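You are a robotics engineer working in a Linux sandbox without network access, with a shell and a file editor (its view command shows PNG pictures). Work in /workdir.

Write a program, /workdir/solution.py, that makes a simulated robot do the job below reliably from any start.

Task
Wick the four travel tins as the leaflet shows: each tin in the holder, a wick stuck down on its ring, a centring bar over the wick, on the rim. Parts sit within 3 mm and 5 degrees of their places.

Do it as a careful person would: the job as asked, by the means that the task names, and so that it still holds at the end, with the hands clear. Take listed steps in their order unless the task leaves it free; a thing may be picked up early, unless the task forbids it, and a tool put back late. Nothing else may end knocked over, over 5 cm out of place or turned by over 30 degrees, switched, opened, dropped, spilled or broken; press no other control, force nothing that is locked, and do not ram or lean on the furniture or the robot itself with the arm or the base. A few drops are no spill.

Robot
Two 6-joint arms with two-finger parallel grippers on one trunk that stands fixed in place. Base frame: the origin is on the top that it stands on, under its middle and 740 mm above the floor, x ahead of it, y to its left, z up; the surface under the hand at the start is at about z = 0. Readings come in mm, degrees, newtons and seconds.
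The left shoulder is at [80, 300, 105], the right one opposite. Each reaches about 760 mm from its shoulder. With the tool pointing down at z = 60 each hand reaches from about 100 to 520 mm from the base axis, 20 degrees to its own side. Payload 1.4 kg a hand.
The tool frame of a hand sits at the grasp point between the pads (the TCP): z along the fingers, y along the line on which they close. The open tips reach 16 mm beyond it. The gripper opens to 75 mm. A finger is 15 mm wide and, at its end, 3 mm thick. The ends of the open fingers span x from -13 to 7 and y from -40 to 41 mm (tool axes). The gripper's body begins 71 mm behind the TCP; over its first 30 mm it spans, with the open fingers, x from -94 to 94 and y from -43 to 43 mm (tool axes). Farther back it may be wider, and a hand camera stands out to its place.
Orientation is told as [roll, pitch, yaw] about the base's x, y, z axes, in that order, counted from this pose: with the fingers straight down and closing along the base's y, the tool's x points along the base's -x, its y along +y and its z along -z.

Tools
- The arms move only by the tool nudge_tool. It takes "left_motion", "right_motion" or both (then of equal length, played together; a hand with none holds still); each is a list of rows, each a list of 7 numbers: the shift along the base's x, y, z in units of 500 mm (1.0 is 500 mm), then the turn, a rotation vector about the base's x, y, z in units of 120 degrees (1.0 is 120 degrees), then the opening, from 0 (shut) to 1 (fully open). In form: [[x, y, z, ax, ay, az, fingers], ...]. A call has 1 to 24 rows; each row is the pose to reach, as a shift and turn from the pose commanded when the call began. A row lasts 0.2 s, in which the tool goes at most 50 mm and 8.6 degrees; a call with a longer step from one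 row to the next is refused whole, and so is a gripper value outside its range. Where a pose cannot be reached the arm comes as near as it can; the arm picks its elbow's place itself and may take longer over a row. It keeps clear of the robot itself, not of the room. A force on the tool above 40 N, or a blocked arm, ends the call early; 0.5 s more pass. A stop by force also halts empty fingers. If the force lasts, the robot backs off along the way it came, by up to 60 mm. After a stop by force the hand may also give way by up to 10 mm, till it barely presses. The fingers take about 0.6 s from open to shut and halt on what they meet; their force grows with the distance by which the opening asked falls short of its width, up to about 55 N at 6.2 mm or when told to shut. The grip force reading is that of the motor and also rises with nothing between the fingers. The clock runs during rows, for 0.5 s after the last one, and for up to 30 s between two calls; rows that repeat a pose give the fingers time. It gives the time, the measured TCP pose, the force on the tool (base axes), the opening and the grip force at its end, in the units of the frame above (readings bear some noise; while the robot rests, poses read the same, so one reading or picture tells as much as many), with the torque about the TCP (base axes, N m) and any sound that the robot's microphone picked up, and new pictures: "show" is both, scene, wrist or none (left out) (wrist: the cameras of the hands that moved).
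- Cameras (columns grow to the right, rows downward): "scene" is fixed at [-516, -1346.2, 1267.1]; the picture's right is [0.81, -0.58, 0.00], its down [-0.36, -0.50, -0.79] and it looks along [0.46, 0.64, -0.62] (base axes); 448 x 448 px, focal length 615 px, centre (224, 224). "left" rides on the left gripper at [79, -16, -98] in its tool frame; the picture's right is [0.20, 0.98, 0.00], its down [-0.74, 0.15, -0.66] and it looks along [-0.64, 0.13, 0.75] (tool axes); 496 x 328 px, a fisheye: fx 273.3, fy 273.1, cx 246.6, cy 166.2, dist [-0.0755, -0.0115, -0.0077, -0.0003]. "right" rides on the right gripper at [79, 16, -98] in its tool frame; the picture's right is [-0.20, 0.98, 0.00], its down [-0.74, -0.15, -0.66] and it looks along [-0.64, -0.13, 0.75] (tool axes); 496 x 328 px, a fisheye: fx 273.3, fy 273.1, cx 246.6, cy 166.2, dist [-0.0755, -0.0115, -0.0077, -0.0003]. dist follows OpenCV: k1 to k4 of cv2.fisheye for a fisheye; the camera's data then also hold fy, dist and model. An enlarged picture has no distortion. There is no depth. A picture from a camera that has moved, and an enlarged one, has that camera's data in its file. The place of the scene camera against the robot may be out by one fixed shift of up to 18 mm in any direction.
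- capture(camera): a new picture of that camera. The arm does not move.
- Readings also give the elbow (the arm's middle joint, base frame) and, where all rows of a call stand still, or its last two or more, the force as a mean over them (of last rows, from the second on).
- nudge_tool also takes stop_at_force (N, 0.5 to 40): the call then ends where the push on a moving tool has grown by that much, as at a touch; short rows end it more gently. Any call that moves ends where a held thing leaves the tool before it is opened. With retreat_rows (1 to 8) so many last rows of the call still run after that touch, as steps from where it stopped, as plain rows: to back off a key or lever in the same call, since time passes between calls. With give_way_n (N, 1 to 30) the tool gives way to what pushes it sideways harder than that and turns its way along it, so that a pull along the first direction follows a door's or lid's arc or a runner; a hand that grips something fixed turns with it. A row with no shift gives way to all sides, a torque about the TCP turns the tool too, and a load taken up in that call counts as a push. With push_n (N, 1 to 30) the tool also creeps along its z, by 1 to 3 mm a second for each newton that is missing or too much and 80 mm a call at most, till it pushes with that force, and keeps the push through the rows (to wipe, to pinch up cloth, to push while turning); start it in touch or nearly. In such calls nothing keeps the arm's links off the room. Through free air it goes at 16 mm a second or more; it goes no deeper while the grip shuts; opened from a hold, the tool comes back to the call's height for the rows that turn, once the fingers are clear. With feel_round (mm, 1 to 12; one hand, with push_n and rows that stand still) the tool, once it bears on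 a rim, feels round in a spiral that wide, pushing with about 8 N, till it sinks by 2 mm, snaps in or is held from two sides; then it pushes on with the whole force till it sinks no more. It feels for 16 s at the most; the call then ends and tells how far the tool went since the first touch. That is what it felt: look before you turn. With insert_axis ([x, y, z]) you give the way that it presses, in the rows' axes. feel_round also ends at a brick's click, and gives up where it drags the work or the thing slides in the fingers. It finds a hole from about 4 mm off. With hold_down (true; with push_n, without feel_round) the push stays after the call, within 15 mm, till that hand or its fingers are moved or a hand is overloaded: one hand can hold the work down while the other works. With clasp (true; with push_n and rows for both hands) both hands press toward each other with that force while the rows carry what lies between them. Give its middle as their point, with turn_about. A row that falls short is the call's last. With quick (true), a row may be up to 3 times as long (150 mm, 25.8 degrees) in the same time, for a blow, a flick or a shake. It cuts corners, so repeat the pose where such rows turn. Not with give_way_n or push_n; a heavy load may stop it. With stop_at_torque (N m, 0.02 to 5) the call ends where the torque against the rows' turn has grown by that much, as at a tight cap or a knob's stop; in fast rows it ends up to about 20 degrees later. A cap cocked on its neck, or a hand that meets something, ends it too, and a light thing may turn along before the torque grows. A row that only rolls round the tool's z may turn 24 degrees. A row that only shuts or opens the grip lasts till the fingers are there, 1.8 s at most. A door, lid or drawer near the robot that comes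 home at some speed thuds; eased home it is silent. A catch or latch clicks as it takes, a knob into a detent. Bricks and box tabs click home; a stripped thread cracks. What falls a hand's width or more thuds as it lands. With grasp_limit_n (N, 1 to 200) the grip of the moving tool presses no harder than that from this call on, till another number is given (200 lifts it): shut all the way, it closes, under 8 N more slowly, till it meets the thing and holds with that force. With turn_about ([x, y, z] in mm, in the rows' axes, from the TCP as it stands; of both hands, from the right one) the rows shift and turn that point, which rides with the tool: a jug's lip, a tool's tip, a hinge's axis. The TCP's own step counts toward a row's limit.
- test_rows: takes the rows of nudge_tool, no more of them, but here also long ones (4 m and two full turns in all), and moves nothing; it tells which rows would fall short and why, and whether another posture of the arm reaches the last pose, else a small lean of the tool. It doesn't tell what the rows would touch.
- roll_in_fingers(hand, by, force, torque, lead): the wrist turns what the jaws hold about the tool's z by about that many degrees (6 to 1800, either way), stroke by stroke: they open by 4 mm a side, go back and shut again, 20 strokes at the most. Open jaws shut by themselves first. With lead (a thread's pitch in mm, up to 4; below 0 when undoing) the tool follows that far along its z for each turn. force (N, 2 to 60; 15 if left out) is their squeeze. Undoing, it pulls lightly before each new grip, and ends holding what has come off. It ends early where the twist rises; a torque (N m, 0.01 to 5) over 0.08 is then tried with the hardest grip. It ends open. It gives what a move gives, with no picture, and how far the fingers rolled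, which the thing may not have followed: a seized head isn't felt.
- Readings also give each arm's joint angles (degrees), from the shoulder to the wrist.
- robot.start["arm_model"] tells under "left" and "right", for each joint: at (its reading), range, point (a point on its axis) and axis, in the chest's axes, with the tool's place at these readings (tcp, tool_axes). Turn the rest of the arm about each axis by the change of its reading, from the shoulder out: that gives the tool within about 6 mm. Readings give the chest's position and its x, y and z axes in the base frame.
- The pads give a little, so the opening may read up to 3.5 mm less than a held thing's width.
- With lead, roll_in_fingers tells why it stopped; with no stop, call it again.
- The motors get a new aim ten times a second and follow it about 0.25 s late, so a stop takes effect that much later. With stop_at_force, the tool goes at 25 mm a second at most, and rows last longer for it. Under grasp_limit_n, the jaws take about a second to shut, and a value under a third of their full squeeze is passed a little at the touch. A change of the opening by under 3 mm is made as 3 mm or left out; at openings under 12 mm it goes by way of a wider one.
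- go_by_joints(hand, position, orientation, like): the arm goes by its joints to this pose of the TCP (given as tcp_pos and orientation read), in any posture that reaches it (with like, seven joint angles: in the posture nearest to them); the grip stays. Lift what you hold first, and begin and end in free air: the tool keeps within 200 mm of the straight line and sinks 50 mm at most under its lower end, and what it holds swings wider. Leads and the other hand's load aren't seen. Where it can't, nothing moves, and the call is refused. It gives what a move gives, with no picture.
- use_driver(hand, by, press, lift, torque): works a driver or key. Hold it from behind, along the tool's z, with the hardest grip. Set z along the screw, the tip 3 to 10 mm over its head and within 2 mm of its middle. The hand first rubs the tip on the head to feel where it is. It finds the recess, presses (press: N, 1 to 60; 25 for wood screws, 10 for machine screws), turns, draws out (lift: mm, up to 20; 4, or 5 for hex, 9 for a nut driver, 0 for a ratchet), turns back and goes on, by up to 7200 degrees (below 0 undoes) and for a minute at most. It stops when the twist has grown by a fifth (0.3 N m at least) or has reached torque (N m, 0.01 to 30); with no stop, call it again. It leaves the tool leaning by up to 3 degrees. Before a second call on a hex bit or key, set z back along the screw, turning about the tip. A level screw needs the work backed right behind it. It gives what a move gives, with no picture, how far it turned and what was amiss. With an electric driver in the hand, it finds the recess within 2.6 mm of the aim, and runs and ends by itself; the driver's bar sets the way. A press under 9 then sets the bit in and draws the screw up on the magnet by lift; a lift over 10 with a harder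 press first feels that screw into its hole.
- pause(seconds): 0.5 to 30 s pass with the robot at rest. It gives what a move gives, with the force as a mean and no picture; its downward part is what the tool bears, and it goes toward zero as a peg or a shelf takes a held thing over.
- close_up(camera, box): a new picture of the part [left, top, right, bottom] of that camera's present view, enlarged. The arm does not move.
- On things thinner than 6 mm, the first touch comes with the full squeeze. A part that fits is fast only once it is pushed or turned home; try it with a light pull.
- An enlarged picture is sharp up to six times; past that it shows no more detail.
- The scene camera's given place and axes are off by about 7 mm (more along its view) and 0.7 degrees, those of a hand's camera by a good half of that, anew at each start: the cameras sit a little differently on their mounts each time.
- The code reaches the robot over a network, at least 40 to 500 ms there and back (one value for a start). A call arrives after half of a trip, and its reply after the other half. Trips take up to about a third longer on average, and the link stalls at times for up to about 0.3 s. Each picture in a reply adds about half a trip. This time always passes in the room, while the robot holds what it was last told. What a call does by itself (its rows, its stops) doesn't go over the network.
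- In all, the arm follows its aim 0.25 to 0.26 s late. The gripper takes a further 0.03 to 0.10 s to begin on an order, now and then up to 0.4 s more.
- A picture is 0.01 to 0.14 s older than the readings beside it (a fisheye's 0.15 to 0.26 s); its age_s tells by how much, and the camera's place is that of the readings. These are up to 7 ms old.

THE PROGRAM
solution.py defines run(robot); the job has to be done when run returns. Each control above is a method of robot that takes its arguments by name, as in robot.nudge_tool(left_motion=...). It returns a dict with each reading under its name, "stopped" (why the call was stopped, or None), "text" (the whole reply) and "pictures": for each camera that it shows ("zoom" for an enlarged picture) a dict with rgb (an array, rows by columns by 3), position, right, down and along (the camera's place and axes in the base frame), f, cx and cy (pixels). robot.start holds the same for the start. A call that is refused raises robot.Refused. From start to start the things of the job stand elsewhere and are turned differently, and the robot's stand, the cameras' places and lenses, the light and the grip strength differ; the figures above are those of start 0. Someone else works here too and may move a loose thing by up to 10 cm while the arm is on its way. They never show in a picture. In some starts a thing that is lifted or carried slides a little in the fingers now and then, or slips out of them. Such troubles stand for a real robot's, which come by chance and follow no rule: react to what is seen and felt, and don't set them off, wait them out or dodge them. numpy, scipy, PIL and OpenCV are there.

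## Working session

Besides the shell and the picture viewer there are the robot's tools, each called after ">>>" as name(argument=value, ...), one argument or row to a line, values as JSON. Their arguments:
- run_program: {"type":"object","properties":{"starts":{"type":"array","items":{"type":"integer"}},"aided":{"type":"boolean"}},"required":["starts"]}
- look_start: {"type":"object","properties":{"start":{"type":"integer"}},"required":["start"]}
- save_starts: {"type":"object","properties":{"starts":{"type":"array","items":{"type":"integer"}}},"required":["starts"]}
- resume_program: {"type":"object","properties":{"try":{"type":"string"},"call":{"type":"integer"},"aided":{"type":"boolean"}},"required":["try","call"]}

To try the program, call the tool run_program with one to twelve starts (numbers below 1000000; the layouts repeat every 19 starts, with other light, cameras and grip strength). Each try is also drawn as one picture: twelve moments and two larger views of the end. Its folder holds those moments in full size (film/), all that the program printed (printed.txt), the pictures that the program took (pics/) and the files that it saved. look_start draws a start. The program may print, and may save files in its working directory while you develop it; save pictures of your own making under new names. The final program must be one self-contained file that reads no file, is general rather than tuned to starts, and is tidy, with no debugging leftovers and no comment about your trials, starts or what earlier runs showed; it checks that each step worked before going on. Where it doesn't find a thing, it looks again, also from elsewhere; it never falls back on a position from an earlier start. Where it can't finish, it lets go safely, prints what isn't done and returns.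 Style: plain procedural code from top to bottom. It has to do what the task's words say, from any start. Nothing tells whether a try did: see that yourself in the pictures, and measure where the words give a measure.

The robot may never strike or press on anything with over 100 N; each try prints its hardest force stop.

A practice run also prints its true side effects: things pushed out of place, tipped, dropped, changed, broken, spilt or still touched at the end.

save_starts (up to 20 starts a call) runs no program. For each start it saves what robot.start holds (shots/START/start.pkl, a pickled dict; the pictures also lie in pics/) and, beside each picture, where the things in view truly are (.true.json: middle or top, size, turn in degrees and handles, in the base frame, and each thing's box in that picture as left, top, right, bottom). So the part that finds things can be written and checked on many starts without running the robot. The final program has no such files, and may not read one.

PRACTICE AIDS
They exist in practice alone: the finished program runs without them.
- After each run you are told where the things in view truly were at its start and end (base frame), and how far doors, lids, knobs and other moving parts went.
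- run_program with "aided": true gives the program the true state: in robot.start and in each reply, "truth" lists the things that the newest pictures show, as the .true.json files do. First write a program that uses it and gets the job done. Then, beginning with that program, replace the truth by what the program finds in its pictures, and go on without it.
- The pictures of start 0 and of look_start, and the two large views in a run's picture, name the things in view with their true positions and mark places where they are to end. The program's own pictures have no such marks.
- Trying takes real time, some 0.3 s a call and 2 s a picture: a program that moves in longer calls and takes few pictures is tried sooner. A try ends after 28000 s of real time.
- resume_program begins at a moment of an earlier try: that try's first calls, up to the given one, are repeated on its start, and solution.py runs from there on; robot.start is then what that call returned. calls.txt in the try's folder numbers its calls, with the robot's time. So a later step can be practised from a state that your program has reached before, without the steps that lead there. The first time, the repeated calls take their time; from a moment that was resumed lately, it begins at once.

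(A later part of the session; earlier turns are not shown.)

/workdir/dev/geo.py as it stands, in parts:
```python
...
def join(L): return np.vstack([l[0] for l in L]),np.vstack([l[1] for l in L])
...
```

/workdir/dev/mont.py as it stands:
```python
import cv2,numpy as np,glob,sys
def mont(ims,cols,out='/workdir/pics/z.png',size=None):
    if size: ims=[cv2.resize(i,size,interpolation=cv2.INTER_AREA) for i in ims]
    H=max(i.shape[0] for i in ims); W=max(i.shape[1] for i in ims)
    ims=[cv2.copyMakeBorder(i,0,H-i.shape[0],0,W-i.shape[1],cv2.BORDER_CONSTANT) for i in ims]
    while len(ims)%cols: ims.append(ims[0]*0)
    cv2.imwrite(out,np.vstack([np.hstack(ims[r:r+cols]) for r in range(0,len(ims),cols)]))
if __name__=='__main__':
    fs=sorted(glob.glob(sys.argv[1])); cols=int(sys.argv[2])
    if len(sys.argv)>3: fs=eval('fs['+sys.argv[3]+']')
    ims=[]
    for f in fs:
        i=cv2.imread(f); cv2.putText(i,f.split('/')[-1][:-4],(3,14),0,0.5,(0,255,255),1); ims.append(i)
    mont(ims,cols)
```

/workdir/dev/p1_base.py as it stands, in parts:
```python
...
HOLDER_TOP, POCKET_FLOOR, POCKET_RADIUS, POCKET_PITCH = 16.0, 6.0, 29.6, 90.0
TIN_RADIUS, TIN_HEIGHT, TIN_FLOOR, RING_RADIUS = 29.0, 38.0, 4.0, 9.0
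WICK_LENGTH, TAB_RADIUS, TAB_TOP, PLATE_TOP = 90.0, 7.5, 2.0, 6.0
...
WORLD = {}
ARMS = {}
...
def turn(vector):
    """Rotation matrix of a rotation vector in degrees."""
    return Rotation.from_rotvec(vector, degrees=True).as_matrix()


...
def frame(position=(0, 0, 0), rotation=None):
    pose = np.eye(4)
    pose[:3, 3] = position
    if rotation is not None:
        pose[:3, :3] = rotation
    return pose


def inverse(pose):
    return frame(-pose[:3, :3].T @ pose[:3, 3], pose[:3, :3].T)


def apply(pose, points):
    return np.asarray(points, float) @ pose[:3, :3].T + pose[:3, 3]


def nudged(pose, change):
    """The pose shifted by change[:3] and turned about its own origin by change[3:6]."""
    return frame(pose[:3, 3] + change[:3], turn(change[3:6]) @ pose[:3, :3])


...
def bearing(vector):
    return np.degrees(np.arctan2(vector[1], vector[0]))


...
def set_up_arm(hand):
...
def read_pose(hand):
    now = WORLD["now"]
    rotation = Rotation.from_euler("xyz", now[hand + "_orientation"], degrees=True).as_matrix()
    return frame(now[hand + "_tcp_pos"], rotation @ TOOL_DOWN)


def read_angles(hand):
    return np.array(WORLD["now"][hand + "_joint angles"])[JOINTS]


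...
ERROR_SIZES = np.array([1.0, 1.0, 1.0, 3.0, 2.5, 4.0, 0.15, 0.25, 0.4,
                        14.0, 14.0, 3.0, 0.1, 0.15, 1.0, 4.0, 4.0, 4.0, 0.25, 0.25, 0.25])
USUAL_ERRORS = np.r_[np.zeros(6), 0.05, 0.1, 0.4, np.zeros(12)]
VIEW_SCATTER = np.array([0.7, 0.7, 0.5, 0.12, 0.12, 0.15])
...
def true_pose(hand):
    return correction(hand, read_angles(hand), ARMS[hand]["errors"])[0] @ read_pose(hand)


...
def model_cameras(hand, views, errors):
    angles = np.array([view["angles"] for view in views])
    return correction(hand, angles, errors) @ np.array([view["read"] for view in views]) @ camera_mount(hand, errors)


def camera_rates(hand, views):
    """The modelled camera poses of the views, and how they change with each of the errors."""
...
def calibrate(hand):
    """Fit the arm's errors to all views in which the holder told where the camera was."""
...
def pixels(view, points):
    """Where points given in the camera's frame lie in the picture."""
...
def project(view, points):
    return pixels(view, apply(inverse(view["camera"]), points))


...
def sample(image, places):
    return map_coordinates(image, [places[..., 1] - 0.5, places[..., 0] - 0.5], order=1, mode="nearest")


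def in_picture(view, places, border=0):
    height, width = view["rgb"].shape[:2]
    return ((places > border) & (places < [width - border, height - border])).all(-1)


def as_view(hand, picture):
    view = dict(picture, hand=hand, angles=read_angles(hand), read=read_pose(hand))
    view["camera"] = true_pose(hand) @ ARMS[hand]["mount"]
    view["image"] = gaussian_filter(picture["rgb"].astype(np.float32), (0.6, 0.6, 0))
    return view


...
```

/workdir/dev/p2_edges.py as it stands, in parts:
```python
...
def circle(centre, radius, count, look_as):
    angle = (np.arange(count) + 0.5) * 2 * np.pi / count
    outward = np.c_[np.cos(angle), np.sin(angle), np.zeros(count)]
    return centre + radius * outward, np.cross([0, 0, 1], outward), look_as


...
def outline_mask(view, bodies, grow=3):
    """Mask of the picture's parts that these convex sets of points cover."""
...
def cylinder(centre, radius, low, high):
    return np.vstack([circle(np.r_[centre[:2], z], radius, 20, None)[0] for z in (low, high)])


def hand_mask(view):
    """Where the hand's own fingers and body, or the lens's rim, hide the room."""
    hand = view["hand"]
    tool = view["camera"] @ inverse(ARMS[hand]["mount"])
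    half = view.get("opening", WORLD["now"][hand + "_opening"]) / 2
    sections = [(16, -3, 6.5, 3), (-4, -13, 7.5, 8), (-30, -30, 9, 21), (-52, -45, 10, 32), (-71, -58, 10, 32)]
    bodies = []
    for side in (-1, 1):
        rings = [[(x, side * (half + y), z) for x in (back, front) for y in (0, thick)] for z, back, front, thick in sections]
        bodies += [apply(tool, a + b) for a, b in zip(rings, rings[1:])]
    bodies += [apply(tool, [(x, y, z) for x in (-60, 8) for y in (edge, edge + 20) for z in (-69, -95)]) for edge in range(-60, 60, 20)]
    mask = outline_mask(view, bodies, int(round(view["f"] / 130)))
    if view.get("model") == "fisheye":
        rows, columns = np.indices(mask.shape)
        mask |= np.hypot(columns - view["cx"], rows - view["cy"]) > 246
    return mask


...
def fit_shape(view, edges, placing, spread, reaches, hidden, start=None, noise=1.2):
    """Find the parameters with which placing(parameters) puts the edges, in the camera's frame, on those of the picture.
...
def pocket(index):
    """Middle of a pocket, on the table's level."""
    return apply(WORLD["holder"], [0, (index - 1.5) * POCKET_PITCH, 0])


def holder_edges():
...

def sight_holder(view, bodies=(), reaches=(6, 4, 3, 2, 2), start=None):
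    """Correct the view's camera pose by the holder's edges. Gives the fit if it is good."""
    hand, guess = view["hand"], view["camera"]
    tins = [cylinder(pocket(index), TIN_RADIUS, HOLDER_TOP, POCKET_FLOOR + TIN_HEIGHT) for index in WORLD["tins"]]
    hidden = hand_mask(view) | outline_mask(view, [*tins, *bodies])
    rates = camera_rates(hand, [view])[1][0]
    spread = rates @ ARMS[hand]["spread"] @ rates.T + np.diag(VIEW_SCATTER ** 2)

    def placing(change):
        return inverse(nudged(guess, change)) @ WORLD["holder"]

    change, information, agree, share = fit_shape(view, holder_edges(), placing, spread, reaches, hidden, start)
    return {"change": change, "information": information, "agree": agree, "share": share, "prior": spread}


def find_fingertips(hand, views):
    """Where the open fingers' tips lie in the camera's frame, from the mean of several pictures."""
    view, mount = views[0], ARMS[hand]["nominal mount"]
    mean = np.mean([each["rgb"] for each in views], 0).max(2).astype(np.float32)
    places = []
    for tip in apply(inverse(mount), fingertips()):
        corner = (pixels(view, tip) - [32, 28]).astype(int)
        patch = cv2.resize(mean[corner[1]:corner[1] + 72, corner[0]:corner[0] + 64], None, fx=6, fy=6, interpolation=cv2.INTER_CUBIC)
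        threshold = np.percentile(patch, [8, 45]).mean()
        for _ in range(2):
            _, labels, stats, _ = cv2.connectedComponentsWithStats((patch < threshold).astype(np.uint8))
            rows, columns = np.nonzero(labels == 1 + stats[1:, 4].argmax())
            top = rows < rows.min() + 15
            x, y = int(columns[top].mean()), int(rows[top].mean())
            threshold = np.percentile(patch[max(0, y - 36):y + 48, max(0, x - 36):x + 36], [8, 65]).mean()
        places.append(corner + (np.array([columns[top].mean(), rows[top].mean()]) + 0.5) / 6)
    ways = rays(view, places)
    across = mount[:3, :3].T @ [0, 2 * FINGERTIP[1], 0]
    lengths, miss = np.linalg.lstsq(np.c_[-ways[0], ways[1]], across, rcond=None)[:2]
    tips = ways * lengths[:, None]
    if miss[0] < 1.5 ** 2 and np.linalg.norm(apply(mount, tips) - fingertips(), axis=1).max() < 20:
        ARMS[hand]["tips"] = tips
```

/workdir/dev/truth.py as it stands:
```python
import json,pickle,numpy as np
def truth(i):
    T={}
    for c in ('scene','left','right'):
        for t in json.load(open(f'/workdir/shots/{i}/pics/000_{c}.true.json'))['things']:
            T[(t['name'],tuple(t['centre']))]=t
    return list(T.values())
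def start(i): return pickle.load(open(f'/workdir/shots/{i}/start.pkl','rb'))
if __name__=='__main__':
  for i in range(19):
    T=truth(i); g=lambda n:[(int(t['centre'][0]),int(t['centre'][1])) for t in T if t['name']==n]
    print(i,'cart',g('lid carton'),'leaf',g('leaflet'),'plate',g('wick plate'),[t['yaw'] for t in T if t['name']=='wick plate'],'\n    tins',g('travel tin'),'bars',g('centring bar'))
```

View /workdir/pics/z.png

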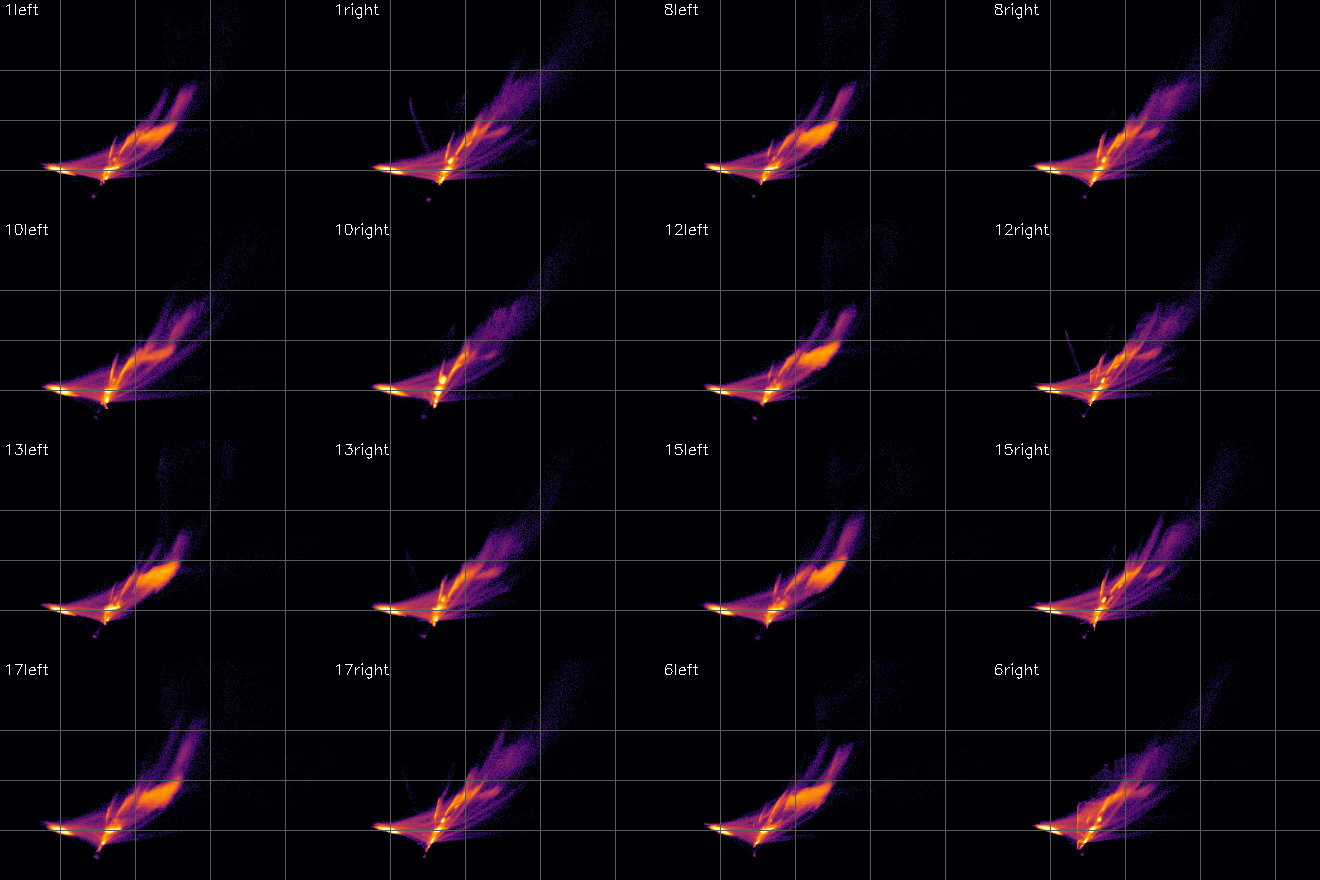

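```bash
cd /workdir/dev; python3 - <<'EOF'
s=open('p1_base.py').read()
s=s.replace("14.0, 14.0, 3.0, 0.1, 0.15, 1.0, 4.0","20.0, 20.0, 3.0, 0.1, 0.15, 2.5, 4.0")
s=s.replace('''    view = dict(picture, hand=hand, angles=read_angles(hand), read=read_pose(hand))
    view["camera"] = true_pose(hand) @ ARMS[hand]["mount"]
''','''    view = dict(picture, hand=hand, angles=read_angles(hand), read=read_pose(hand), opening=WORLD["now"][hand + "_opening"])
    view["camera"] = true_pose(hand) @ ARMS[hand]["mount"]
''')
open('p1_base.py','w').write(s)
s=open('p2_edges.py').read()
s=s.replace('''view.get("opening", WORLD["now"][hand + "_opening"]) / 2''','''view["opening"] / 2''')
i=s.index('def sight_holder'); j=s.index('def find_fingertips')
s=s[:i]+'''def update_camera(view):
    view["camera"] = model_cameras(view["hand"], [view], ARMS[view["hand"]]["errors"])[0]


def sight_holder(view, bodies=()):
    """Find the holder's edges in a view and learn from them. Gives its pose as seen from there, or None."""
    hand = view["hand"]
    update_camera(view)
    tins = [cylinder(pocket(index), TIN_RADIUS, HOLDER_TOP, POCKET_FLOOR + TIN_HEIGHT) for index in WORLD["tins"]]
    hidden = hand_mask(view) | outline_mask(view, [*tins, *bodies])
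    rates = camera_rates(hand, [view])[1][0]
    spread = rates @ ARMS[hand]["spread"] @ rates.T + np.diag(VIEW_SCATTER ** 2)
    guess = view["camera"]

    def placing(change):
        return inverse(nudged(guess, change)) @ WORLD["holder"]

    doubt = view["f"] * (np.radians(np.sqrt(np.trace(spread[3:, 3:]))) + np.sqrt(np.trace(spread[:3, :3])) / 300)
    reaches = [reach for reach in (24, 16, 10) if reach < 3 * doubt] + [6, 4, 3, 2, 2]
    starts = np.random.default_rng(0).multivariate_normal(np.zeros(6), spread, int(min(doubt // 2, 14)))
    fits = [fit_shape(view, holder_edges(), placing, spread, reaches, hidden, start) for start in [None, *starts]]
    change, information, agree, share = max(fits, key=lambda fit: fit[2])
    if share < 0.65 or agree < (130 if doubt > 10 else 50):
        return None
    own_spread = np.linalg.inv(information + 1e-4 * np.eye(6))
    own_change = own_spread @ (information + np.linalg.inv(spread)) @ change
    ARMS[hand]["views"].append({"angles": view["angles"], "read": view["read"], "camera": nudged(guess, own_change), "spread": own_spread})
    calibrate(hand)
    update_camera(view)
    return view["camera"] @ placing(change)


'''+s[j:]
open('p2_edges.py','w').write(s)
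EOF
cat > p3_find.py <<'EOF'


# ---------------------------------------------------------------- finding things by colour

GREEN, GREY, YELLOW, WOOD, ORANGE, SEEN = range(6)
TABLE_MIDDLE, TABLE_HALF = (300, 0), (440, 840)


def learn_table_colour(hand, views):
    colours = np.vstack([view["image"][~hand_mask(view)][::7] for view in views])
    green = (colours[:, 1] > 1.1 * colours[:, 0]) & (colours[:, 1] > colours[:, 2]) & (colours[:, 1] > 25)
    ARMS[hand]["table colour"] = np.median(colours[green], 0)


def colour_classes(view):
    """One mask for each colour, told against the table's green, and one for what the hand does not hide."""
    if "classes" not in view:
        logs = np.log((view["image"] + 3) / (ARMS[view["hand"]]["table colour"] + 3))
        light = logs[..., 1]
        red, blue = logs[..., 0] - light, logs[..., 2] - light
        seen = ~hand_mask(view)
        masks = [(red < 0.17) & (light > -0.9) & (blue > -0.2),
                 (red >= 0.2) & (red < 0.53) & (blue > -0.21) & (light > -0.45),
                 (red >= 0.17) & (red < 0.45) & (blue <= -0.21) & (light > 0.15),
                 (red >= 0.45) & (red < 0.82) & (blue <= -0.21) & (light > -0.7),
                 (red >= 0.82) & (logs[..., 0] > -0.1)]
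        view["classes"] = np.stack([mask & seen for mask in masks] + [seen], -1).astype(np.uint8) * 255
    return view["classes"]


def top_view(views, height, middle=TABLE_MIDDLE, half=TABLE_HALF, cell=2):
    """The places of a level grid, and the share of each colour that the views show there."""
    axes = [np.arange(centre - span, centre + span + 1, cell) for centre, span in zip(middle[:2], half)]
    grid = np.stack(np.meshgrid(*axes, [height], indexing="ij"), -1)[:, :, 0].astype(np.float32)
    shares = np.zeros((*grid.shape[:2], 6), np.float32)
    for view in views:
        points = apply(inverse(view["camera"]), grid)
        places = (pixels(view, points) - 0.5).astype(np.float32)
        distance = np.linalg.norm(points, axis=-1)
        weight = (300 / distance) ** 5 * (points[..., 2] > 0.4 * distance)
        classes = colour_classes(view)
        shares += np.dstack([cv2.remap(classes[..., k:k + 3].copy(), places, None, cv2.INTER_LINEAR) for k in (0, 3)]) * weight[..., None] / 255
    return grid, shares / (shares[..., SEEN:] + 0.002)


def stencil(half_length, half_width, yaw, cell, round_ends=False):
    """A turned rectangle, or a disc, that sums to one."""
    reach = int(np.hypot(half_length, half_width) / cell) + 1
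    x, y = np.mgrid[-reach:reach + 1, -reach:reach + 1] * cell
    along, across = turn([0, 0, -yaw])[:2, :2] @ [x.ravel(), y.ravel()]
    inside = half_length - np.hypot(along, across) if round_ends else np.minimum(half_length - abs(along), half_width - abs(across))
    return np.clip(inside / cell + 0.5, 0, 1).reshape(x.shape).astype(np.float32)


def best_places(grid, scores, least, apart):
    """Poses at the peaks of score maps, one map for each yaw, the best first."""
    yaws = list(scores)
    stack = np.array([scores[yaw] for yaw in yaws])
    score, found = stack.max(0), []
    while score.max() > least and len(found) < 12:
        peak = np.unravel_index(score.argmax(), score.shape)
        found.append((float(score[peak]), frame([*grid[peak][:2], 0], turn([0, 0, yaws[stack[:, peak[0], peak[1]].argmax()]]))))
        score = np.where(np.linalg.norm(grid - grid[peak], axis=-1) < apart, 0, score)
    return found


def match(shares, inside, outside, size, band, yaws, cell, round_ends=False):
    """For each yaw, how well a shape of one colour within a band of other colours fits at each place."""
    scores = {}
    for yaw in yaws:
        shape = stencil(*size, yaw, cell, round_ends)
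        near = stencil(size[0] + band[0], size[1] + band[0], yaw, cell, round_ends)
        far = stencil(size[0] + band[1], size[1] + band[1], yaw, cell, round_ends)
        ring = far - np.pad(near, (len(far) - len(near)) // 2)
        means = []
        for colours, kernel in ((inside, shape), (outside, ring)):
            part, seen = (cv2.filter2D(layer, -1, kernel / kernel.sum(), borderType=cv2.BORDER_CONSTANT)
                          for layer in (shares[..., colours].sum(-1), shares[..., SEEN].copy()))
            means.append(part / np.maximum(seen, 0.75))
        scores[yaw] = means[0] * means[1]
    return scores


def spot_holder(views):
    grid, shares = top_view(views, HOLDER_TOP, cell=5)
    return best_places(grid, match(shares, [WOOD], [GREEN], (195, 45), (6, 26), range(0, 180, 2), 5), 0.4, 200)


def spot_tins(views, *window):
    grid, shares = top_view(views, TIN_HEIGHT, *window)
    return best_places(grid, match(shares, [GREY], [GREEN, WOOD, YELLOW, ORANGE], (27, 27), (4, 12), [0], 2, True), 0.4, 50)


def spot_bars(views, *window):
    grid, shares = top_view(views, 10, *window)
    return best_places(grid, match(shares, [ORANGE], [GREEN], (34, 6), (5, 11), range(0, 180, 6), 2), 0.3, 30)


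def spot_plate(views, *window):
    grid, shares = top_view(views, PLATE_TOP, *window)
    return best_places(grid, match(shares, [YELLOW], [GREEN, GREY, WOOD, ORANGE], (96, 26), (2, 10), range(0, 180, 2), 2), 0.3, 150)


def spot_wicks(views, *window):
    grid, shares = top_view(views, PLATE_TOP + 1, *window)
    shares[..., GREY] = shares[..., SEEN] - shares[..., YELLOW] - shares[..., GREEN]
    return best_places(grid, match(shares, [GREY], [YELLOW], (6.5, 6.5), (3, 8), [0], 2, True), 0.3, 25)
EOF
cat > off.py <<'EOF'
"""offline helpers"""
import sys,pickle,types,glob,time,numpy as np,cv2
from truth import start,truth
from mont import mont
from scipy.ndimage import gaussian_filter
def load(parts=None):
    parts=parts or sorted(glob.glob('/workdir/dev/p[0-9]_*.py'))
    m=types.ModuleType('sol'); exec(compile(''.join(open(p).read() for p in parts),'sol','exec'),m.__dict__); return m
def init(m,S):
    st=start(S%19); m.WORLD.clear(); m.WORLD.update(robot=types.SimpleNamespace(start=st),now=st,tins=set())
    for h in m.HANDS: m.set_up_arm(h)
def views(path):
    D=pickle.load(open(path+'/log.pkl','rb'))
    for v in D['views']: v['image']=gaussian_filter(v['rgb'].astype(np.float32),(.6,.6,0)); v.pop('classes',None)
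    return D
def dots(m,view,P,im=None,sc=1.5,col=(255,0,255)):
    if im is None: im=cv2.resize(view['rgb'][:,:,::-1],None,fx=sc,fy=sc,interpolation=cv2.INTER_CUBIC)
    for q in m.project(view,P):
        if np.all(np.abs(q)<3000): cv2.circle(im,(int((q[0]*sc-.5)*16),int((q[1]*sc-.5)*16)),14,col,-1,cv2.LINE_AA,4)
    return im
PAL=np.array([[60,130,40],[200,200,200],[40,240,250],[60,130,190],[0,60,255]],np.float32)
def paint(sh): return np.clip(sh[...,:5]@PAL+(1-sh[...,5:])*[90,0,60],0,255).astype(np.uint8)
np.set_printoptions(suppress=True,linewidth=200,precision=2)
EOF
cat > c2.py <<'EOF'
from off import *
m=load(); ims=[]
for S in (1,8,10,12,13,15,17,6):
    init(m,S); V=views(f'../runs/012_start{S}')['views']; t0=time.time()
    for h in m.HANDS:
        W=[v for v in V if v['hand']==h]; m.find_fingertips(h,W); m.calibrate(h); m.learn_table_colour(h,W)
        for v in W: m.update_camera(v)
    H=m.spot_holder(V); m.WORLD['holder']=H[0][1]@m.frame((0,0,0),m.turn([0,0,-90]))
    print(S,[(round(s,2),p[:2,3],round(m.bearing(p[:,0]))) for s,p in H],['tips' in m.ARMS[h] for h in m.HANDS])
    pts=m.apply(m.WORLD['holder'],np.vstack([e[0] for e in m.holder_edges()]))
    for h in m.HANDS:
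        W=[v for v in V if v['hand']==h]
        def shown(v):
            q=m.project(v,pts); ok=m.in_picture(v,q)&(m.sample(m.colour_classes(v)[...,5],q)>0); return (ok*(300/np.linalg.norm(pts-v['camera'][:3,3],axis=1))).sum()
        W.sort(key=shown,reverse=True)
        print('  ',h,[(int(shown(v)),m.sight_holder(v) is not None) for v in W if shown(v)>30]); print('      ',m.ARMS[h]['errors'].round(1))
        for v in W: m.update_camera(v)
    T=truth(S); hc={1:(320,-75),10:(220,125),13:(320,-275)}.get(S,(320,-175))
    G=m.frame([*hc,0])@m.inverse(m.WORLD['holder'])
    if G[0,0]<0: G=m.frame([*hc,0],m.turn([0,0,180]))@m.inverse(m.WORLD['holder'])
    for name,f in (('tin',m.spot_tins),('bar',m.spot_bars),('tabbed',m.spot_wicks)):
        P=np.array([t['centre'][:2] for t in T if name in t['name']]); o=[]
        for s,p in f(V):
            q=(G@p)[:2,3]; d=np.linalg.norm(P-q,axis=1).min(); o.append(f'{s:.2f}:{d:.0f}' if d<25 else f'{s:.2f}:{q.round()}')
        print('  ',name,' '.join(o))
    print('  ',time.time()-t0)
    ims.append(paint(m.top_view(V,10)[1])[::-1,::-1].copy())
mont(ims,2)
EOF
python3 c2.py
```

```text
1 [(0.59, array([305., -75.]), 88)] [True, True]
   left [(262, True), (251, True), (230, True), (208, True), (152, True), (114, True), (59, True)]
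       [ 0.4  0.1 -0.6  1.   0.2 -0.5  0.1 -0.   0.7  3.   8.7  0.1  0.  -0.1 -2.3 -3.7 -4.3 10.3  0.1  0.2  0. ]
   right [(301, True), (253, True), (245, True), (236, True), (185, True), (133, True), (41, False)]
       [ -0.2  -0.1  -0.6  -3.4   0.7   1.9   0.   -0.1   0.4 -38.4   6.8   0.1  -0.    0.   -1.2  -5.7   0.2   4.8   0.1  -0.2  -0.1]
   tin 0.94:1 0.92:0 0.88:1 0.79:3 0.45:[  73. -199.]
   bar 0.55:6 0.53:3 0.52:4 0.33:25 0.32:[ 332. -324.] 0.31:[ 438. -440.] 0.31:[ 381. -358.] 0.31:[ 395. -486.]
   tabbed 0.30:22
   16.748450994491577
8 [(0.49, array([ 310., -180.]), 88)] [True, True]
   left [(245, True), (219, True), (218, True), (156, True), (69, True), (57, True), (46, True)]
       [ 0.3  0.2 -0.3  0.7  0.1 -1.8  0.1 -0.   0.2 10.8  0.3  1.1  0.  -0.1 -1.6  3.3  1.1  2.2 -0.  -0.1 -0.1]
   right [(322, True), (303, True), (291, True), (231, True), (139, True), (129, True), (85, True), (68, True)]
       [-0.3 -0.2 -0.1  1.2 -0.7 -4.   0.1  0.1  0.4 -6.8  7.9  0.4 -0.  -0.  -2.1 -3.1  1.4  5.9 -0.  -0.1 -0.1]
   tin 0.96:1 0.96:2 0.94:2 0.90:1 0.43:[ 421. -145.] 0.42:[ 73. 201.]
   bar 0.43:2 0.37:3 0.34:6
   tabbed 0.41:[321. -41.] 0.37:[ 316. -351.] 0.36:[305. -81.] 0.34:1 0.33:[308. -15.] 0.33:[ 340. -358.] 0.33:[ 731. -777.] 0.33:[ 736. -739.] 0.33:[ 345. -258.] 0.32:[ 751. -714.] 0.32:[ 448. -169.] 0.32:[354.   8.]
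   18.08530306816101
10 [(0.42, array([215., 130.]), 88)] [True, True]
   left [(308, True), (243, True), (210, False), (195, True), (146, True), (74, True)]
       [ 0.4 -0.4 -0.1  2.6  1.   3.5  0.1  0.1  0.6 15.1 12.9 -0.   0.  -0.  -2.2  3.2 -0.3 -2.5  0.1  0.1 -0. ]
   right [(234, True), (220, True), (194, True), (129, True), (98, True)]
       [-0.2 -0.6  0.1  3.9 -0.2 -2.4  0.1  0.2  0.8  3.3 13.3 -1.2 -0.  -0.1 -1.5  2.6 -7.7  1.7  0.2 -0.2  0. ]
   tin 0.96:3 0.96:1 0.93:1 0.89:3 0.50:[339. 141.] 0.42:[347.   1.] 0.42:[485. 597.] 0.40:[ 74. 198.]
   bar 0.54:1 0.46:3
   tabbed 0.38:[ 664. -306.] 0.38:[189. -48.] 0.33:[ 582. -403.] 0.32:20 0.32:[223. 309.] 0.32:[ 640. -349.] 0.32:[ 638. -481.] 0.32:[ 578. -363.] 0.32:[ 679. -337.] 0.31:[ 615. -392.] 0.31:[ 637. -435.] 0.31:[ 647. -324.]
   15.901392936706543Traceback (most recent call last):
  File "/workdir/dev/c2.py", line 8, in <module>
    H=m.spot_holder(V); m.WORLD['holder']=H[0][1]@m.frame((0,0,0),m.turn([0,0,-90]))
                                          ~^^^
IndexError: list index out of range
```

View /workdir/pics/z.png

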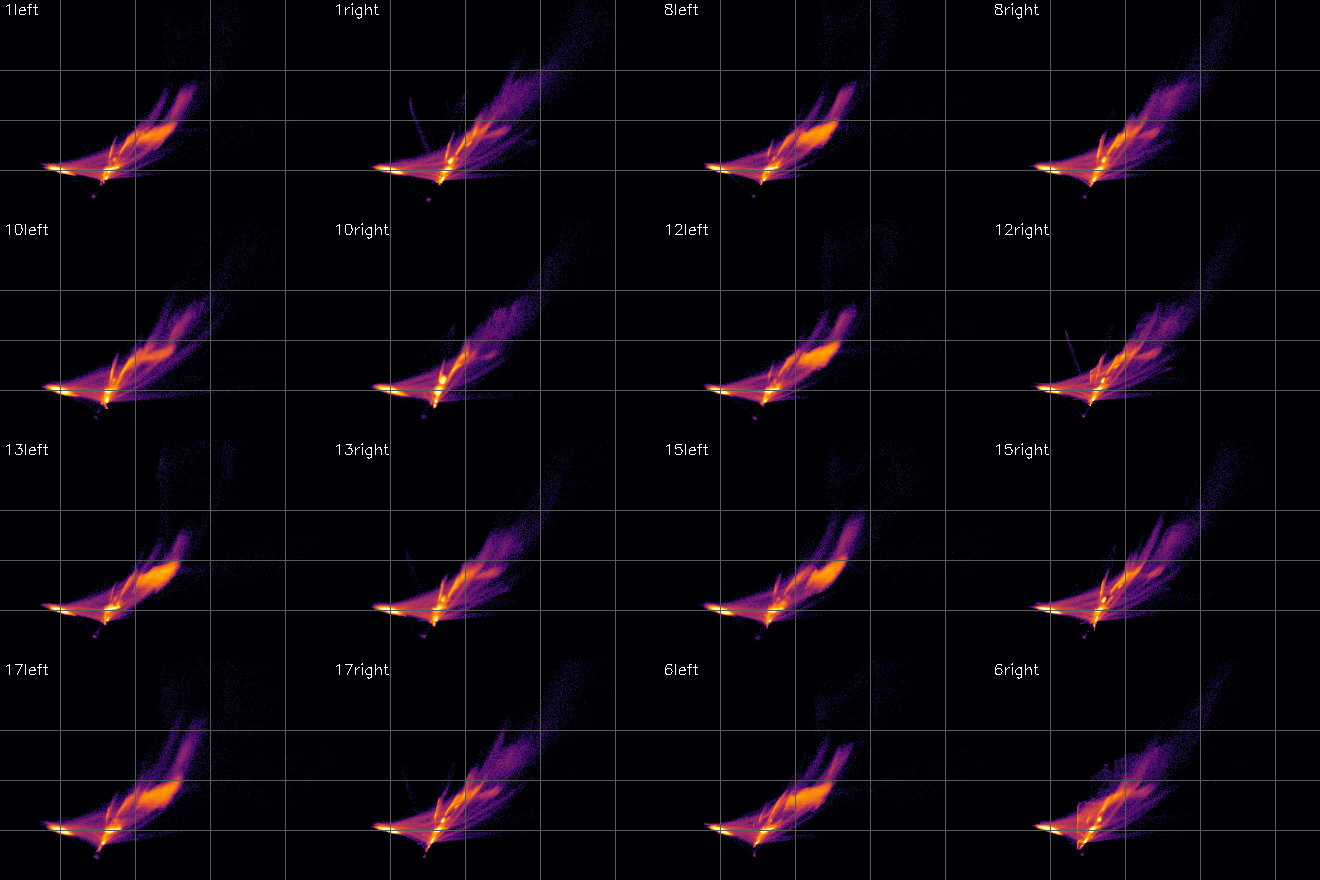

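```bash
cd /workdir/dev; cat > c3.py <<'EOF'
from off import *
m=load(); ims=[]
for S,k in ((1,16),(12,16),(10,4),(6,16)):
    init(m,S); V=views(f'../runs/012_start{S}')['views']
    for h in m.HANDS:
        W=[v for v in V if v['hand']==h]; m.find_fingertips(h,W); m.calibrate(h); m.learn_table_colour(h,W)
        for v in W: m.update_camera(v)
    v=V[k]; ims+=[v['rgb'][:,:,::-1].copy(),paint(m.colour_classes(v)/255.)]
    L=np.log((v['image']+3)/(m.ARMS[v['hand']]['table colour']+3)); a=L[...,0]-L[...,1]; b=L[...,2]-L[...,1]
    ims.append(cv2.applyColorMap(np.clip((a+.1)*180,0,255).astype(np.uint8),cv2.COLORMAP_JET))
    ims.append(cv2.applyColorMap(np.clip((-b+.1)*180,0,255).astype(np.uint8),cv2.COLORMAP_JET))
mont(ims,4)
EOF
python3 c3.py
```

```text
(no output)
```

View /workdir/pics/z.png

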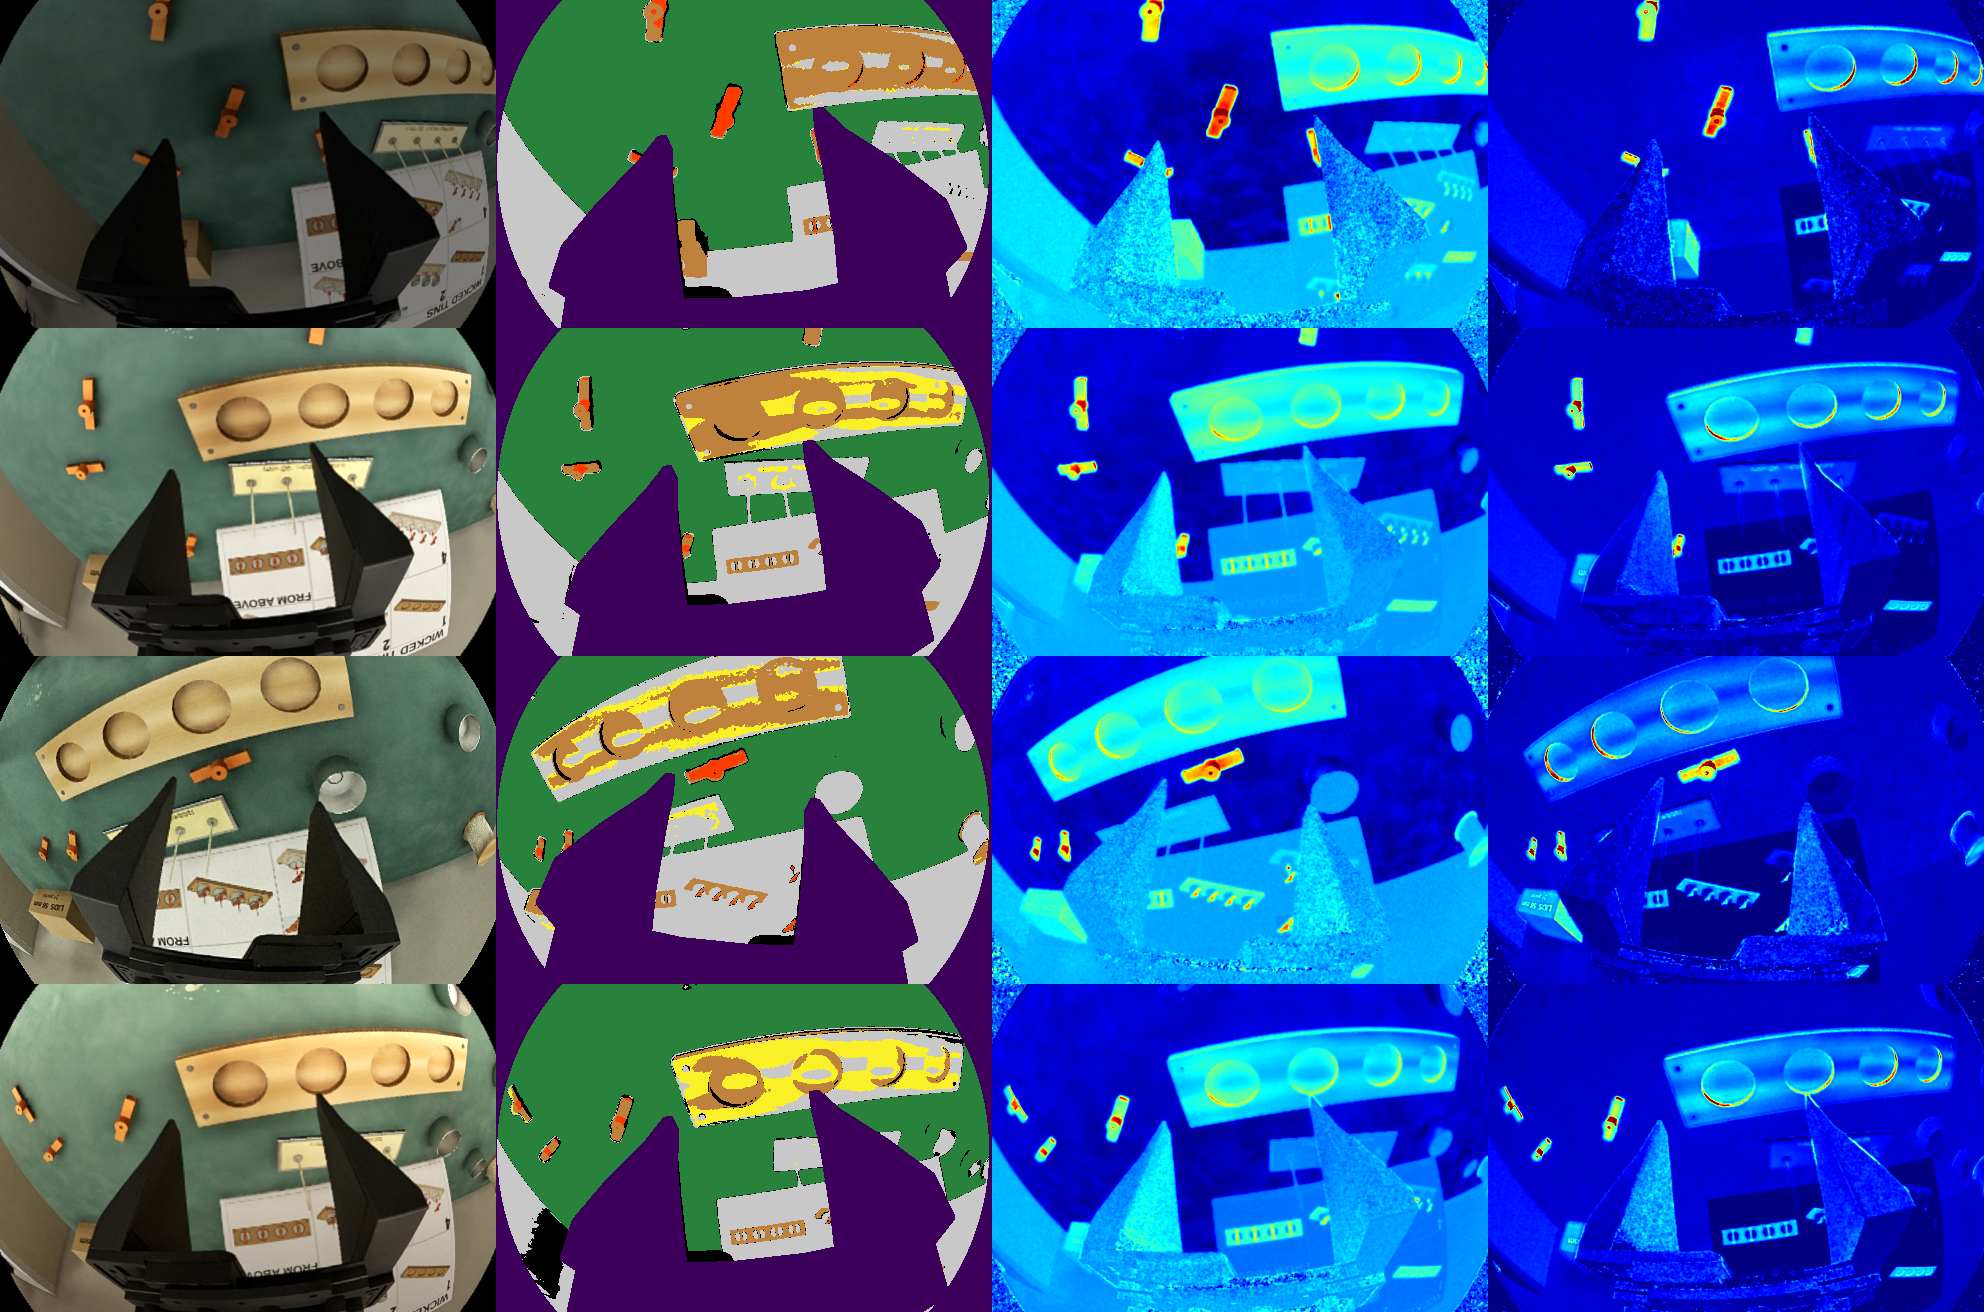

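```bash
cd /workdir/dev; python3 - <<'EOF'
s=open('p3_find.py').read()
def cut(a,b,new):
    global s
    i=s.index(a); j=s.index(b,i) if b else len(s); s=s[:i]+new+s[j:]
s=s.replace("GREEN, GREY, YELLOW, WOOD, ORANGE, SEEN = range(6)","GREEN, GREY, WARM, ORANGE, LIGHT, SEEN = range(6)")
s=s.replace('''"""One mask for each colour, told against the table's green, and one for what the hand does not hide."""''','''"""Layers for the colours and the brightness, told against the table's, and for what the hand does not hide."""''')
cut('        masks = [','    return view["classes"]','''        lit = logs.max(-1) > -0.55
        layers = [(red < 0.17) & (light > -1.0),
                  (red >= 0.17) & (red < 0.53) & (blue > -0.21) & lit,
                  (red >= 0.17) & (red < 0.58) & ((blue <= -0.21) | (red >= 0.53)) & lit,
                  (red >= 0.58) & lit,
                  np.clip((light + 1) / 2.5, 0, 1), 1]
        view["classes"] = np.stack([layer * seen * 255 for layer in layers], -1).astype(np.uint8)
''')
cut('def match(',None,'''def shape_means(shares, inside, outside, size, band, yaw, cell, round_ends=False):
    """At each place the mean of some layers within a shape, and of others in a band round it."""
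    near, far = (stencil(size[0] + width, size[1] + width, yaw, cell, round_ends) for width in band)
    kernels = stencil(*size, yaw, cell, round_ends), far - np.pad(near, (len(far) - len(near)) // 2)
    means = []
    for layers, kernel in zip((inside, outside), kernels):
        part, seen = (cv2.filter2D(shares[..., chosen].sum(-1), -1, kernel / kernel.sum(), borderType=cv2.BORDER_CONSTANT)
                      for chosen in (layers, [SEEN]))
        means.append(part / np.maximum(seen, 0.75))
    return np.array(means)


def spot_holder(views):
    grid, shares = top_view(views, HOLDER_TOP, cell=5)
    scores = {yaw: shape_means(shares, [GREY, WARM, ORANGE], [GREEN], (195, 45), (6, 26), yaw, 5).prod(0) for yaw in range(0, 180, 2)}
    return best_places(grid, scores, 0.5, 200)


def spot_tins(views, *window):
    grid, shares = top_view(views, TIN_HEIGHT, *window)
    score = shape_means(shares, [GREY], [GREEN, WARM, ORANGE], (27, 27), (4, 12), 0, 2, True).prod(0)
    return best_places(grid, {0: score}, 0.55, 50)


def spot_bars(views, *window):
    grid, shares = top_view(views, 10, *window)
    scores = {yaw: shape_means(shares, [ORANGE], [GREEN, GREY, WARM], (34, 6), (5, 11), yaw, 2).prod(0) for yaw in range(0, 180, 6)}
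    return best_places(grid, scores, 0.4, 30)


def spot_plate(views, *window):
    grid, shares = top_view(views, PLATE_TOP, *window)
    scores = {yaw: shape_means(shares, [GREY, WARM], [GREEN], (98, 28), (4, 12), yaw, 2).prod(0) for yaw in range(0, 180, 2)}
    return best_places(grid, scores, 0.4, 150)


def spot_wicks(views, *window):
    grid, shares = top_view(views, PLATE_TOP + 1, *window)
    tab, around = shape_means(shares, [LIGHT], [LIGHT], (6, 6), (3, 8), 0, 2, True)
    on_plate = shape_means(shares, [GREY, WARM], [GREY, WARM], (6, 6), (3, 8), 0, 2, True).prod(0)
    return best_places(grid, {0: (around - tab) * 5 * on_plate ** 4}, 0.15, 25)
''')
open('p3_find.py','w').write(s)
s=open('p2_edges.py').read()
s=s.replace("for x in (-60, 8) for y","for x in (-60, 15) for y")
open('p2_edges.py','w').write(s)
s=open('off.py').read()
s=s.replace("[40,240,250],[60,130,190],[0,60,255]]","[60,170,210],[0,60,255],[0,0,0]]")
open('off.py','w').write(s)
s=open('c2.py').read()
s=s.replace("('tabbed',m.spot_wicks)","('plate',m.spot_plate),('tabbed',m.spot_wicks)").replace("print('  ',h,[(int(shown(v)),m.sight_holder(v) is not None) for v in W if shown(v)>30]); print('      ',m.ARMS[h]['errors'].round(1))","print('  ',h,''.join('+' if m.sight_holder(v) is not None else '-' for v in W if shown(v)>30),end='')").replace("    print('  ',time.time()-t0)\n","").replace("    T=truth(S);","    print();T=truth(S);")
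open('c2.py','w').write(s)
EOF
python3 c2.py
```

```text
1 [(0.78, array([305., -75.]), 88)] [True, True]
   left +++++++   right ++++++-
   tin 0.97:1 0.93:0 0.92:1 0.82:3
   bar 0.93:2 0.90:2 0.87:6 0.85:[ 33. 792.] 0.80:[ 32. 756.] 0.80:[ 31. 714.] 0.76:3 0.75:[118. 755.] 0.75:[117. 719.] 0.74:[120. 798.] 0.59:[-44. 684.] 0.59:[114. 689.]
   plate 0.88:2 0.51:[ -95. -549.] 0.51:[ -96. -289.] 0.49:[ 590. -555.] 0.48:[661. 452.] 0.48:[ 544. -202.] 0.47:[301.  33.] 0.46:[533. 114.] 0.45:[729. 266.] 0.41:[ 347. -179.]
   tabbed 0.93:1 0.76:1 0.73:2 0.64:2 0.57:[-87. 430.] 0.45:[-74. 819.] 0.44:[-134.  468.] 0.41:[-107.  445.] 0.36:[-104. -465.] 0.31:[-75. 729.] 0.30:[-108.  179.] 0.25:[-79.  46.]
8 [(0.82, array([ 315., -180.]), 88)] [True, True]
   left +++++++   right ++++++++
   tin 0.99:1 0.98:0 0.96:3 0.96:2
   bar 0.96:2 0.93:1 0.91:7 0.88:4 0.85:[ 33. 800.] 0.83:[ 29. 681.] 0.82:[ 31. 743.] 0.81:[ 28. 651.] 0.81:[118. 696.] 0.81:[127. 803.] 0.80:[121. 729.] 0.80:[ 30. 713.]
   plate 0.87:3 0.53:[ 584. -652.] 0.53:[ 175. -816.] 0.52:[ 343. -815.] 0.51:[ -95. -518.] 0.51:[ -97. -308.] 0.49:[ -94. -672.] 0.49:[301. -70.] 0.49:[536. -25.] 0.49:[ 493. -811.] 0.49:[659. 345.] 0.48:[ 301. -278.]
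   tabbed 0.95:3 0.93:2 0.90:1 0.87:2 0.50:[-85. -57.] 0.48:[-147.  461.] 0.48:[-74. 824.] 0.33:[-81.  51.] 0.32:[-74. 716.] 0.32:[ 588. -656.] 0.31:[ 636. -708.] 0.31:[-82. 417.]
10 [(0.83, array([215., 125.]), 90)] [True, True]
   left ++-+++   right +++++-
   tin 0.98:3 0.98:2 0.94:1 0.89:2
   bar 0.94:1 0.92:1 0.90:3 0.88:3 0.52:[117. 140.] 0.52:[289. 194.] 0.50:[105.  80.] 0.50:[297. 134.] 0.49:[ 323. -198.] 0.49:[ 357. -248.] 0.49:[ 377. -148.] 0.48:[ 329. -112.]
   plate 0.89:1 0.52:[ 487. -350.] 0.50:[201. 230.] 0.48:[201.  18.] 0.48:[447. 256.] 0.43:[533. 644.] 0.41:[ -35. -522.] 0.40:[511. -64.]
   tabbed 0.85:1 0.80:1 0.77:1 0.72:1 0.45:[-15. 168.] 0.44:[135. 518.] 0.33:[27.  4.] 0.33:[ 493. -412.] 0.32:[219. 236.] 0.30:[ 479. -344.] 0.29:[ 475. -372.] 0.29:[591. 226.]
12 [(0.74, array([ 300., -170.]), 90), (0.5, array([ 180., -785.]), 2)] [True, True]
   left ++++--   right ++++++++
   tin 0.99:1 0.98:1 0.97:1 0.97:1
   bar 0.93:2 0.92:7 0.92:3 0.91:1 0.84:[ 30. 663.] 0.82:[ 30. 693.] 0.82:[ 30. 723.] 0.81:[ 34. 807.] 0.80:[ 28. 619.] 0.79:[ 30. 753.] 0.71:[122. 729.] 0.70:[-46. 597.]
   plate 0.92:1 0.53:[ 588. -653.] 0.52:[ 168. -821.] 0.52:[-96. 273.] 0.52:[ 318. -819.] 0.51:[ -94. -279.] 0.50:[300. -69.] 0.50:[ 468. -815.] 0.50:[ -96. -565.] 0.48:[542. -67.] 0.47:[728. 167.] 0.46:[300. 183.]
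   tabbed 1.09:1 1.00:1 0.99:2 0.99:1 0.46:[-112.  189.] 0.44:[-90. 163.] 0.42:[-92. 437.] 0.41:[ 644. -715.] 0.37:[-76. 721.] 0.36:[-76. 827.] 0.35:[-84. 413.] 0.34:[ 648. -649.]
13 [(0.82, array([ 310., -270.]), 90), (0.52, array([-100., -365.]), 88)] [True, True]
   left +++++   right +++++++++-
   tin 0.99:2 0.98:2 0.98:2 0.96:3
   bar 0.91:4 0.90:4 0.85:5 0.83:[ -4. 587.] 0.82:[  0. 665.] 0.82:[  6. 797.] 0.81:[ 32. 581.] 0.81:[  2. 697.] 0.81:[ 38. 741.] 0.80:[ 34. 639.] 0.80:[ -2. 629.] 0.79:1
   plate 0.92:2 0.54:[ 588. -745.] 0.51:[ 198. -125.] 0.51:[ -96. -299.] 0.50:[ -96. -457.] 0.50:[ 300. -381.] 0.50:[ -96. -735.] 0.49:[ 540. -167.] 0.48:[ 346. -171.] 0.46:[-98. 247.] 0.46:[732.  63.] 0.45:[670. 239.]
   tabbed 0.95:1 0.94:1 0.89:2 0.81:1 0.48:[-78. -51.] 0.45:[-122.  207.] 0.35:[-106.  187.] 0.32:[ 650. -731.] 0.31:[-70. 685.] 0.30:[ 590. -763.] 0.29:[-72. 563.] 0.29:[ 640. -833.]
15 [(0.7, array([ 310., -170.]), 88)] [True, True]
   left ++++-++   right ++++++++
   tin 0.98:2 0.98:0 0.97:1 0.91:2
   bar 0.88:2 0.87:3 0.85:2 0.83:6 0.59:[ 341. -206.] 0.53:[ 343. -146.] 0.51:[-53. 594.] 0.51:[ 340. -236.] 0.50:[ 337. -493.] 0.49:[ 341. -320.] 0.48:25 0.48:[-34. 569.]
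   plate 0.91:2 0.52:[ 228. -819.] 0.51:[ 589. -652.] 0.51:[ 378. -817.] 0.51:[ -93. -442.] 0.50:[  78. -820.] 0.50:[ -92. -287.] 0.50:[ -94. -638.] 0.48:[ 541. -307.] 0.48:[663. 315.] 0.46:[300. -70.] 0.45:[ 300. -280.]
   tabbed 1.07:1 1.05:2 1.01:3 0.96:1 0.45:[-92. 283.] 0.43:[ 641. -716.] 0.32:[ 593. -660.] 0.32:[ 588. -686.] 0.31:[ 650. -754.] 0.30:[-77. -39.] 0.28:[-98. 631.] 0.26:[ 725. -595.]
17 [(0.9, array([ 310., -175.]), 90), (0.52, array([ 180., -805.]), 2), (0.5, array([310.,  25.]), 90)] [True, True]
   left ++++--   right ++++++++
   tin 0.98:1 0.97:1 0.97:1 0.97:1
   bar 0.92:3 0.87:[124. 804.] 0.86:[ 34. 812.] 0.86:3 0.85:6 0.85:[ 30. 742.] 0.84:[ 28. 658.] 0.84:[ 30. 692.] 0.83:[118. 704.] 0.82:[ 32. 772.] 0.81:7 0.80:[120. 734.]
   plate 0.93:2 0.55:[ 588. -652.] 0.53:[ 308. -818.] 0.52:[ 136. -820.] 0.51:[ 458. -816.] 0.50:[-98. 274.] 0.49:[ -96. -556.] 0.49:[ 526. -268.] 0.49:[ -96. -264.] 0.47:[676. 316.] 0.46:[ 300. -278.] 0.46:[300. -48.]
   tabbed 1.14:2 1.12:1 1.10:1 1.07:1 0.57:[-102.  432.] 0.48:[-76. 832.] 0.44:[-82. -48.] 0.43:[-122.  190.] 0.42:[-74. 710.] 0.42:[ 592. -658.] 0.37:[ 638. -710.] 0.33:[-76. 656.]
6 [(0.88, array([ 320., -180.]), 88)] [True, True]
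   left +++++++   right ++++++++
   tin 0.99:0 0.98:3 0.97:0 0.83:2
   bar 0.77:[369. 713.] 0.75:[332. 698.] 0.74:[331. 662.] 0.74:[235. 815.] 0.74:[-22. 564.] 0.73:[ 96. 808.] 0.72:[482. 815.] 0.72:[330. 632.] 0.71:9 0.71:[229. 698.] 0.71:[366. 679.] 0.71:[332. 728.]
   plate 0.95:3 0.53:[ 587. -650.] 0.52:[ 204. -821.] 0.52:[ 354. -818.] 0.51:[  46. -823.] 0.51:[300. -70.] 0.51:[ 302. -278.] 0.50:[653. 315.] 0.49:[ -96. -628.] 0.49:[ -98. -426.] 0.48:[ 545. -305.] 0.46:[ 504. -815.]
   tabbed 0.88:1 0.86:0 0.81:2 0.74:2 0.50:[-152.  451.] 0.48:[-84.  53.] 0.44:[-73. 824.] 0.42:[ 634. -688.] 0.42:[-105.  415.] 0.42:[ 589. -658.] 0.41:[-132.  436.] 0.40:[-72. 790.]
```

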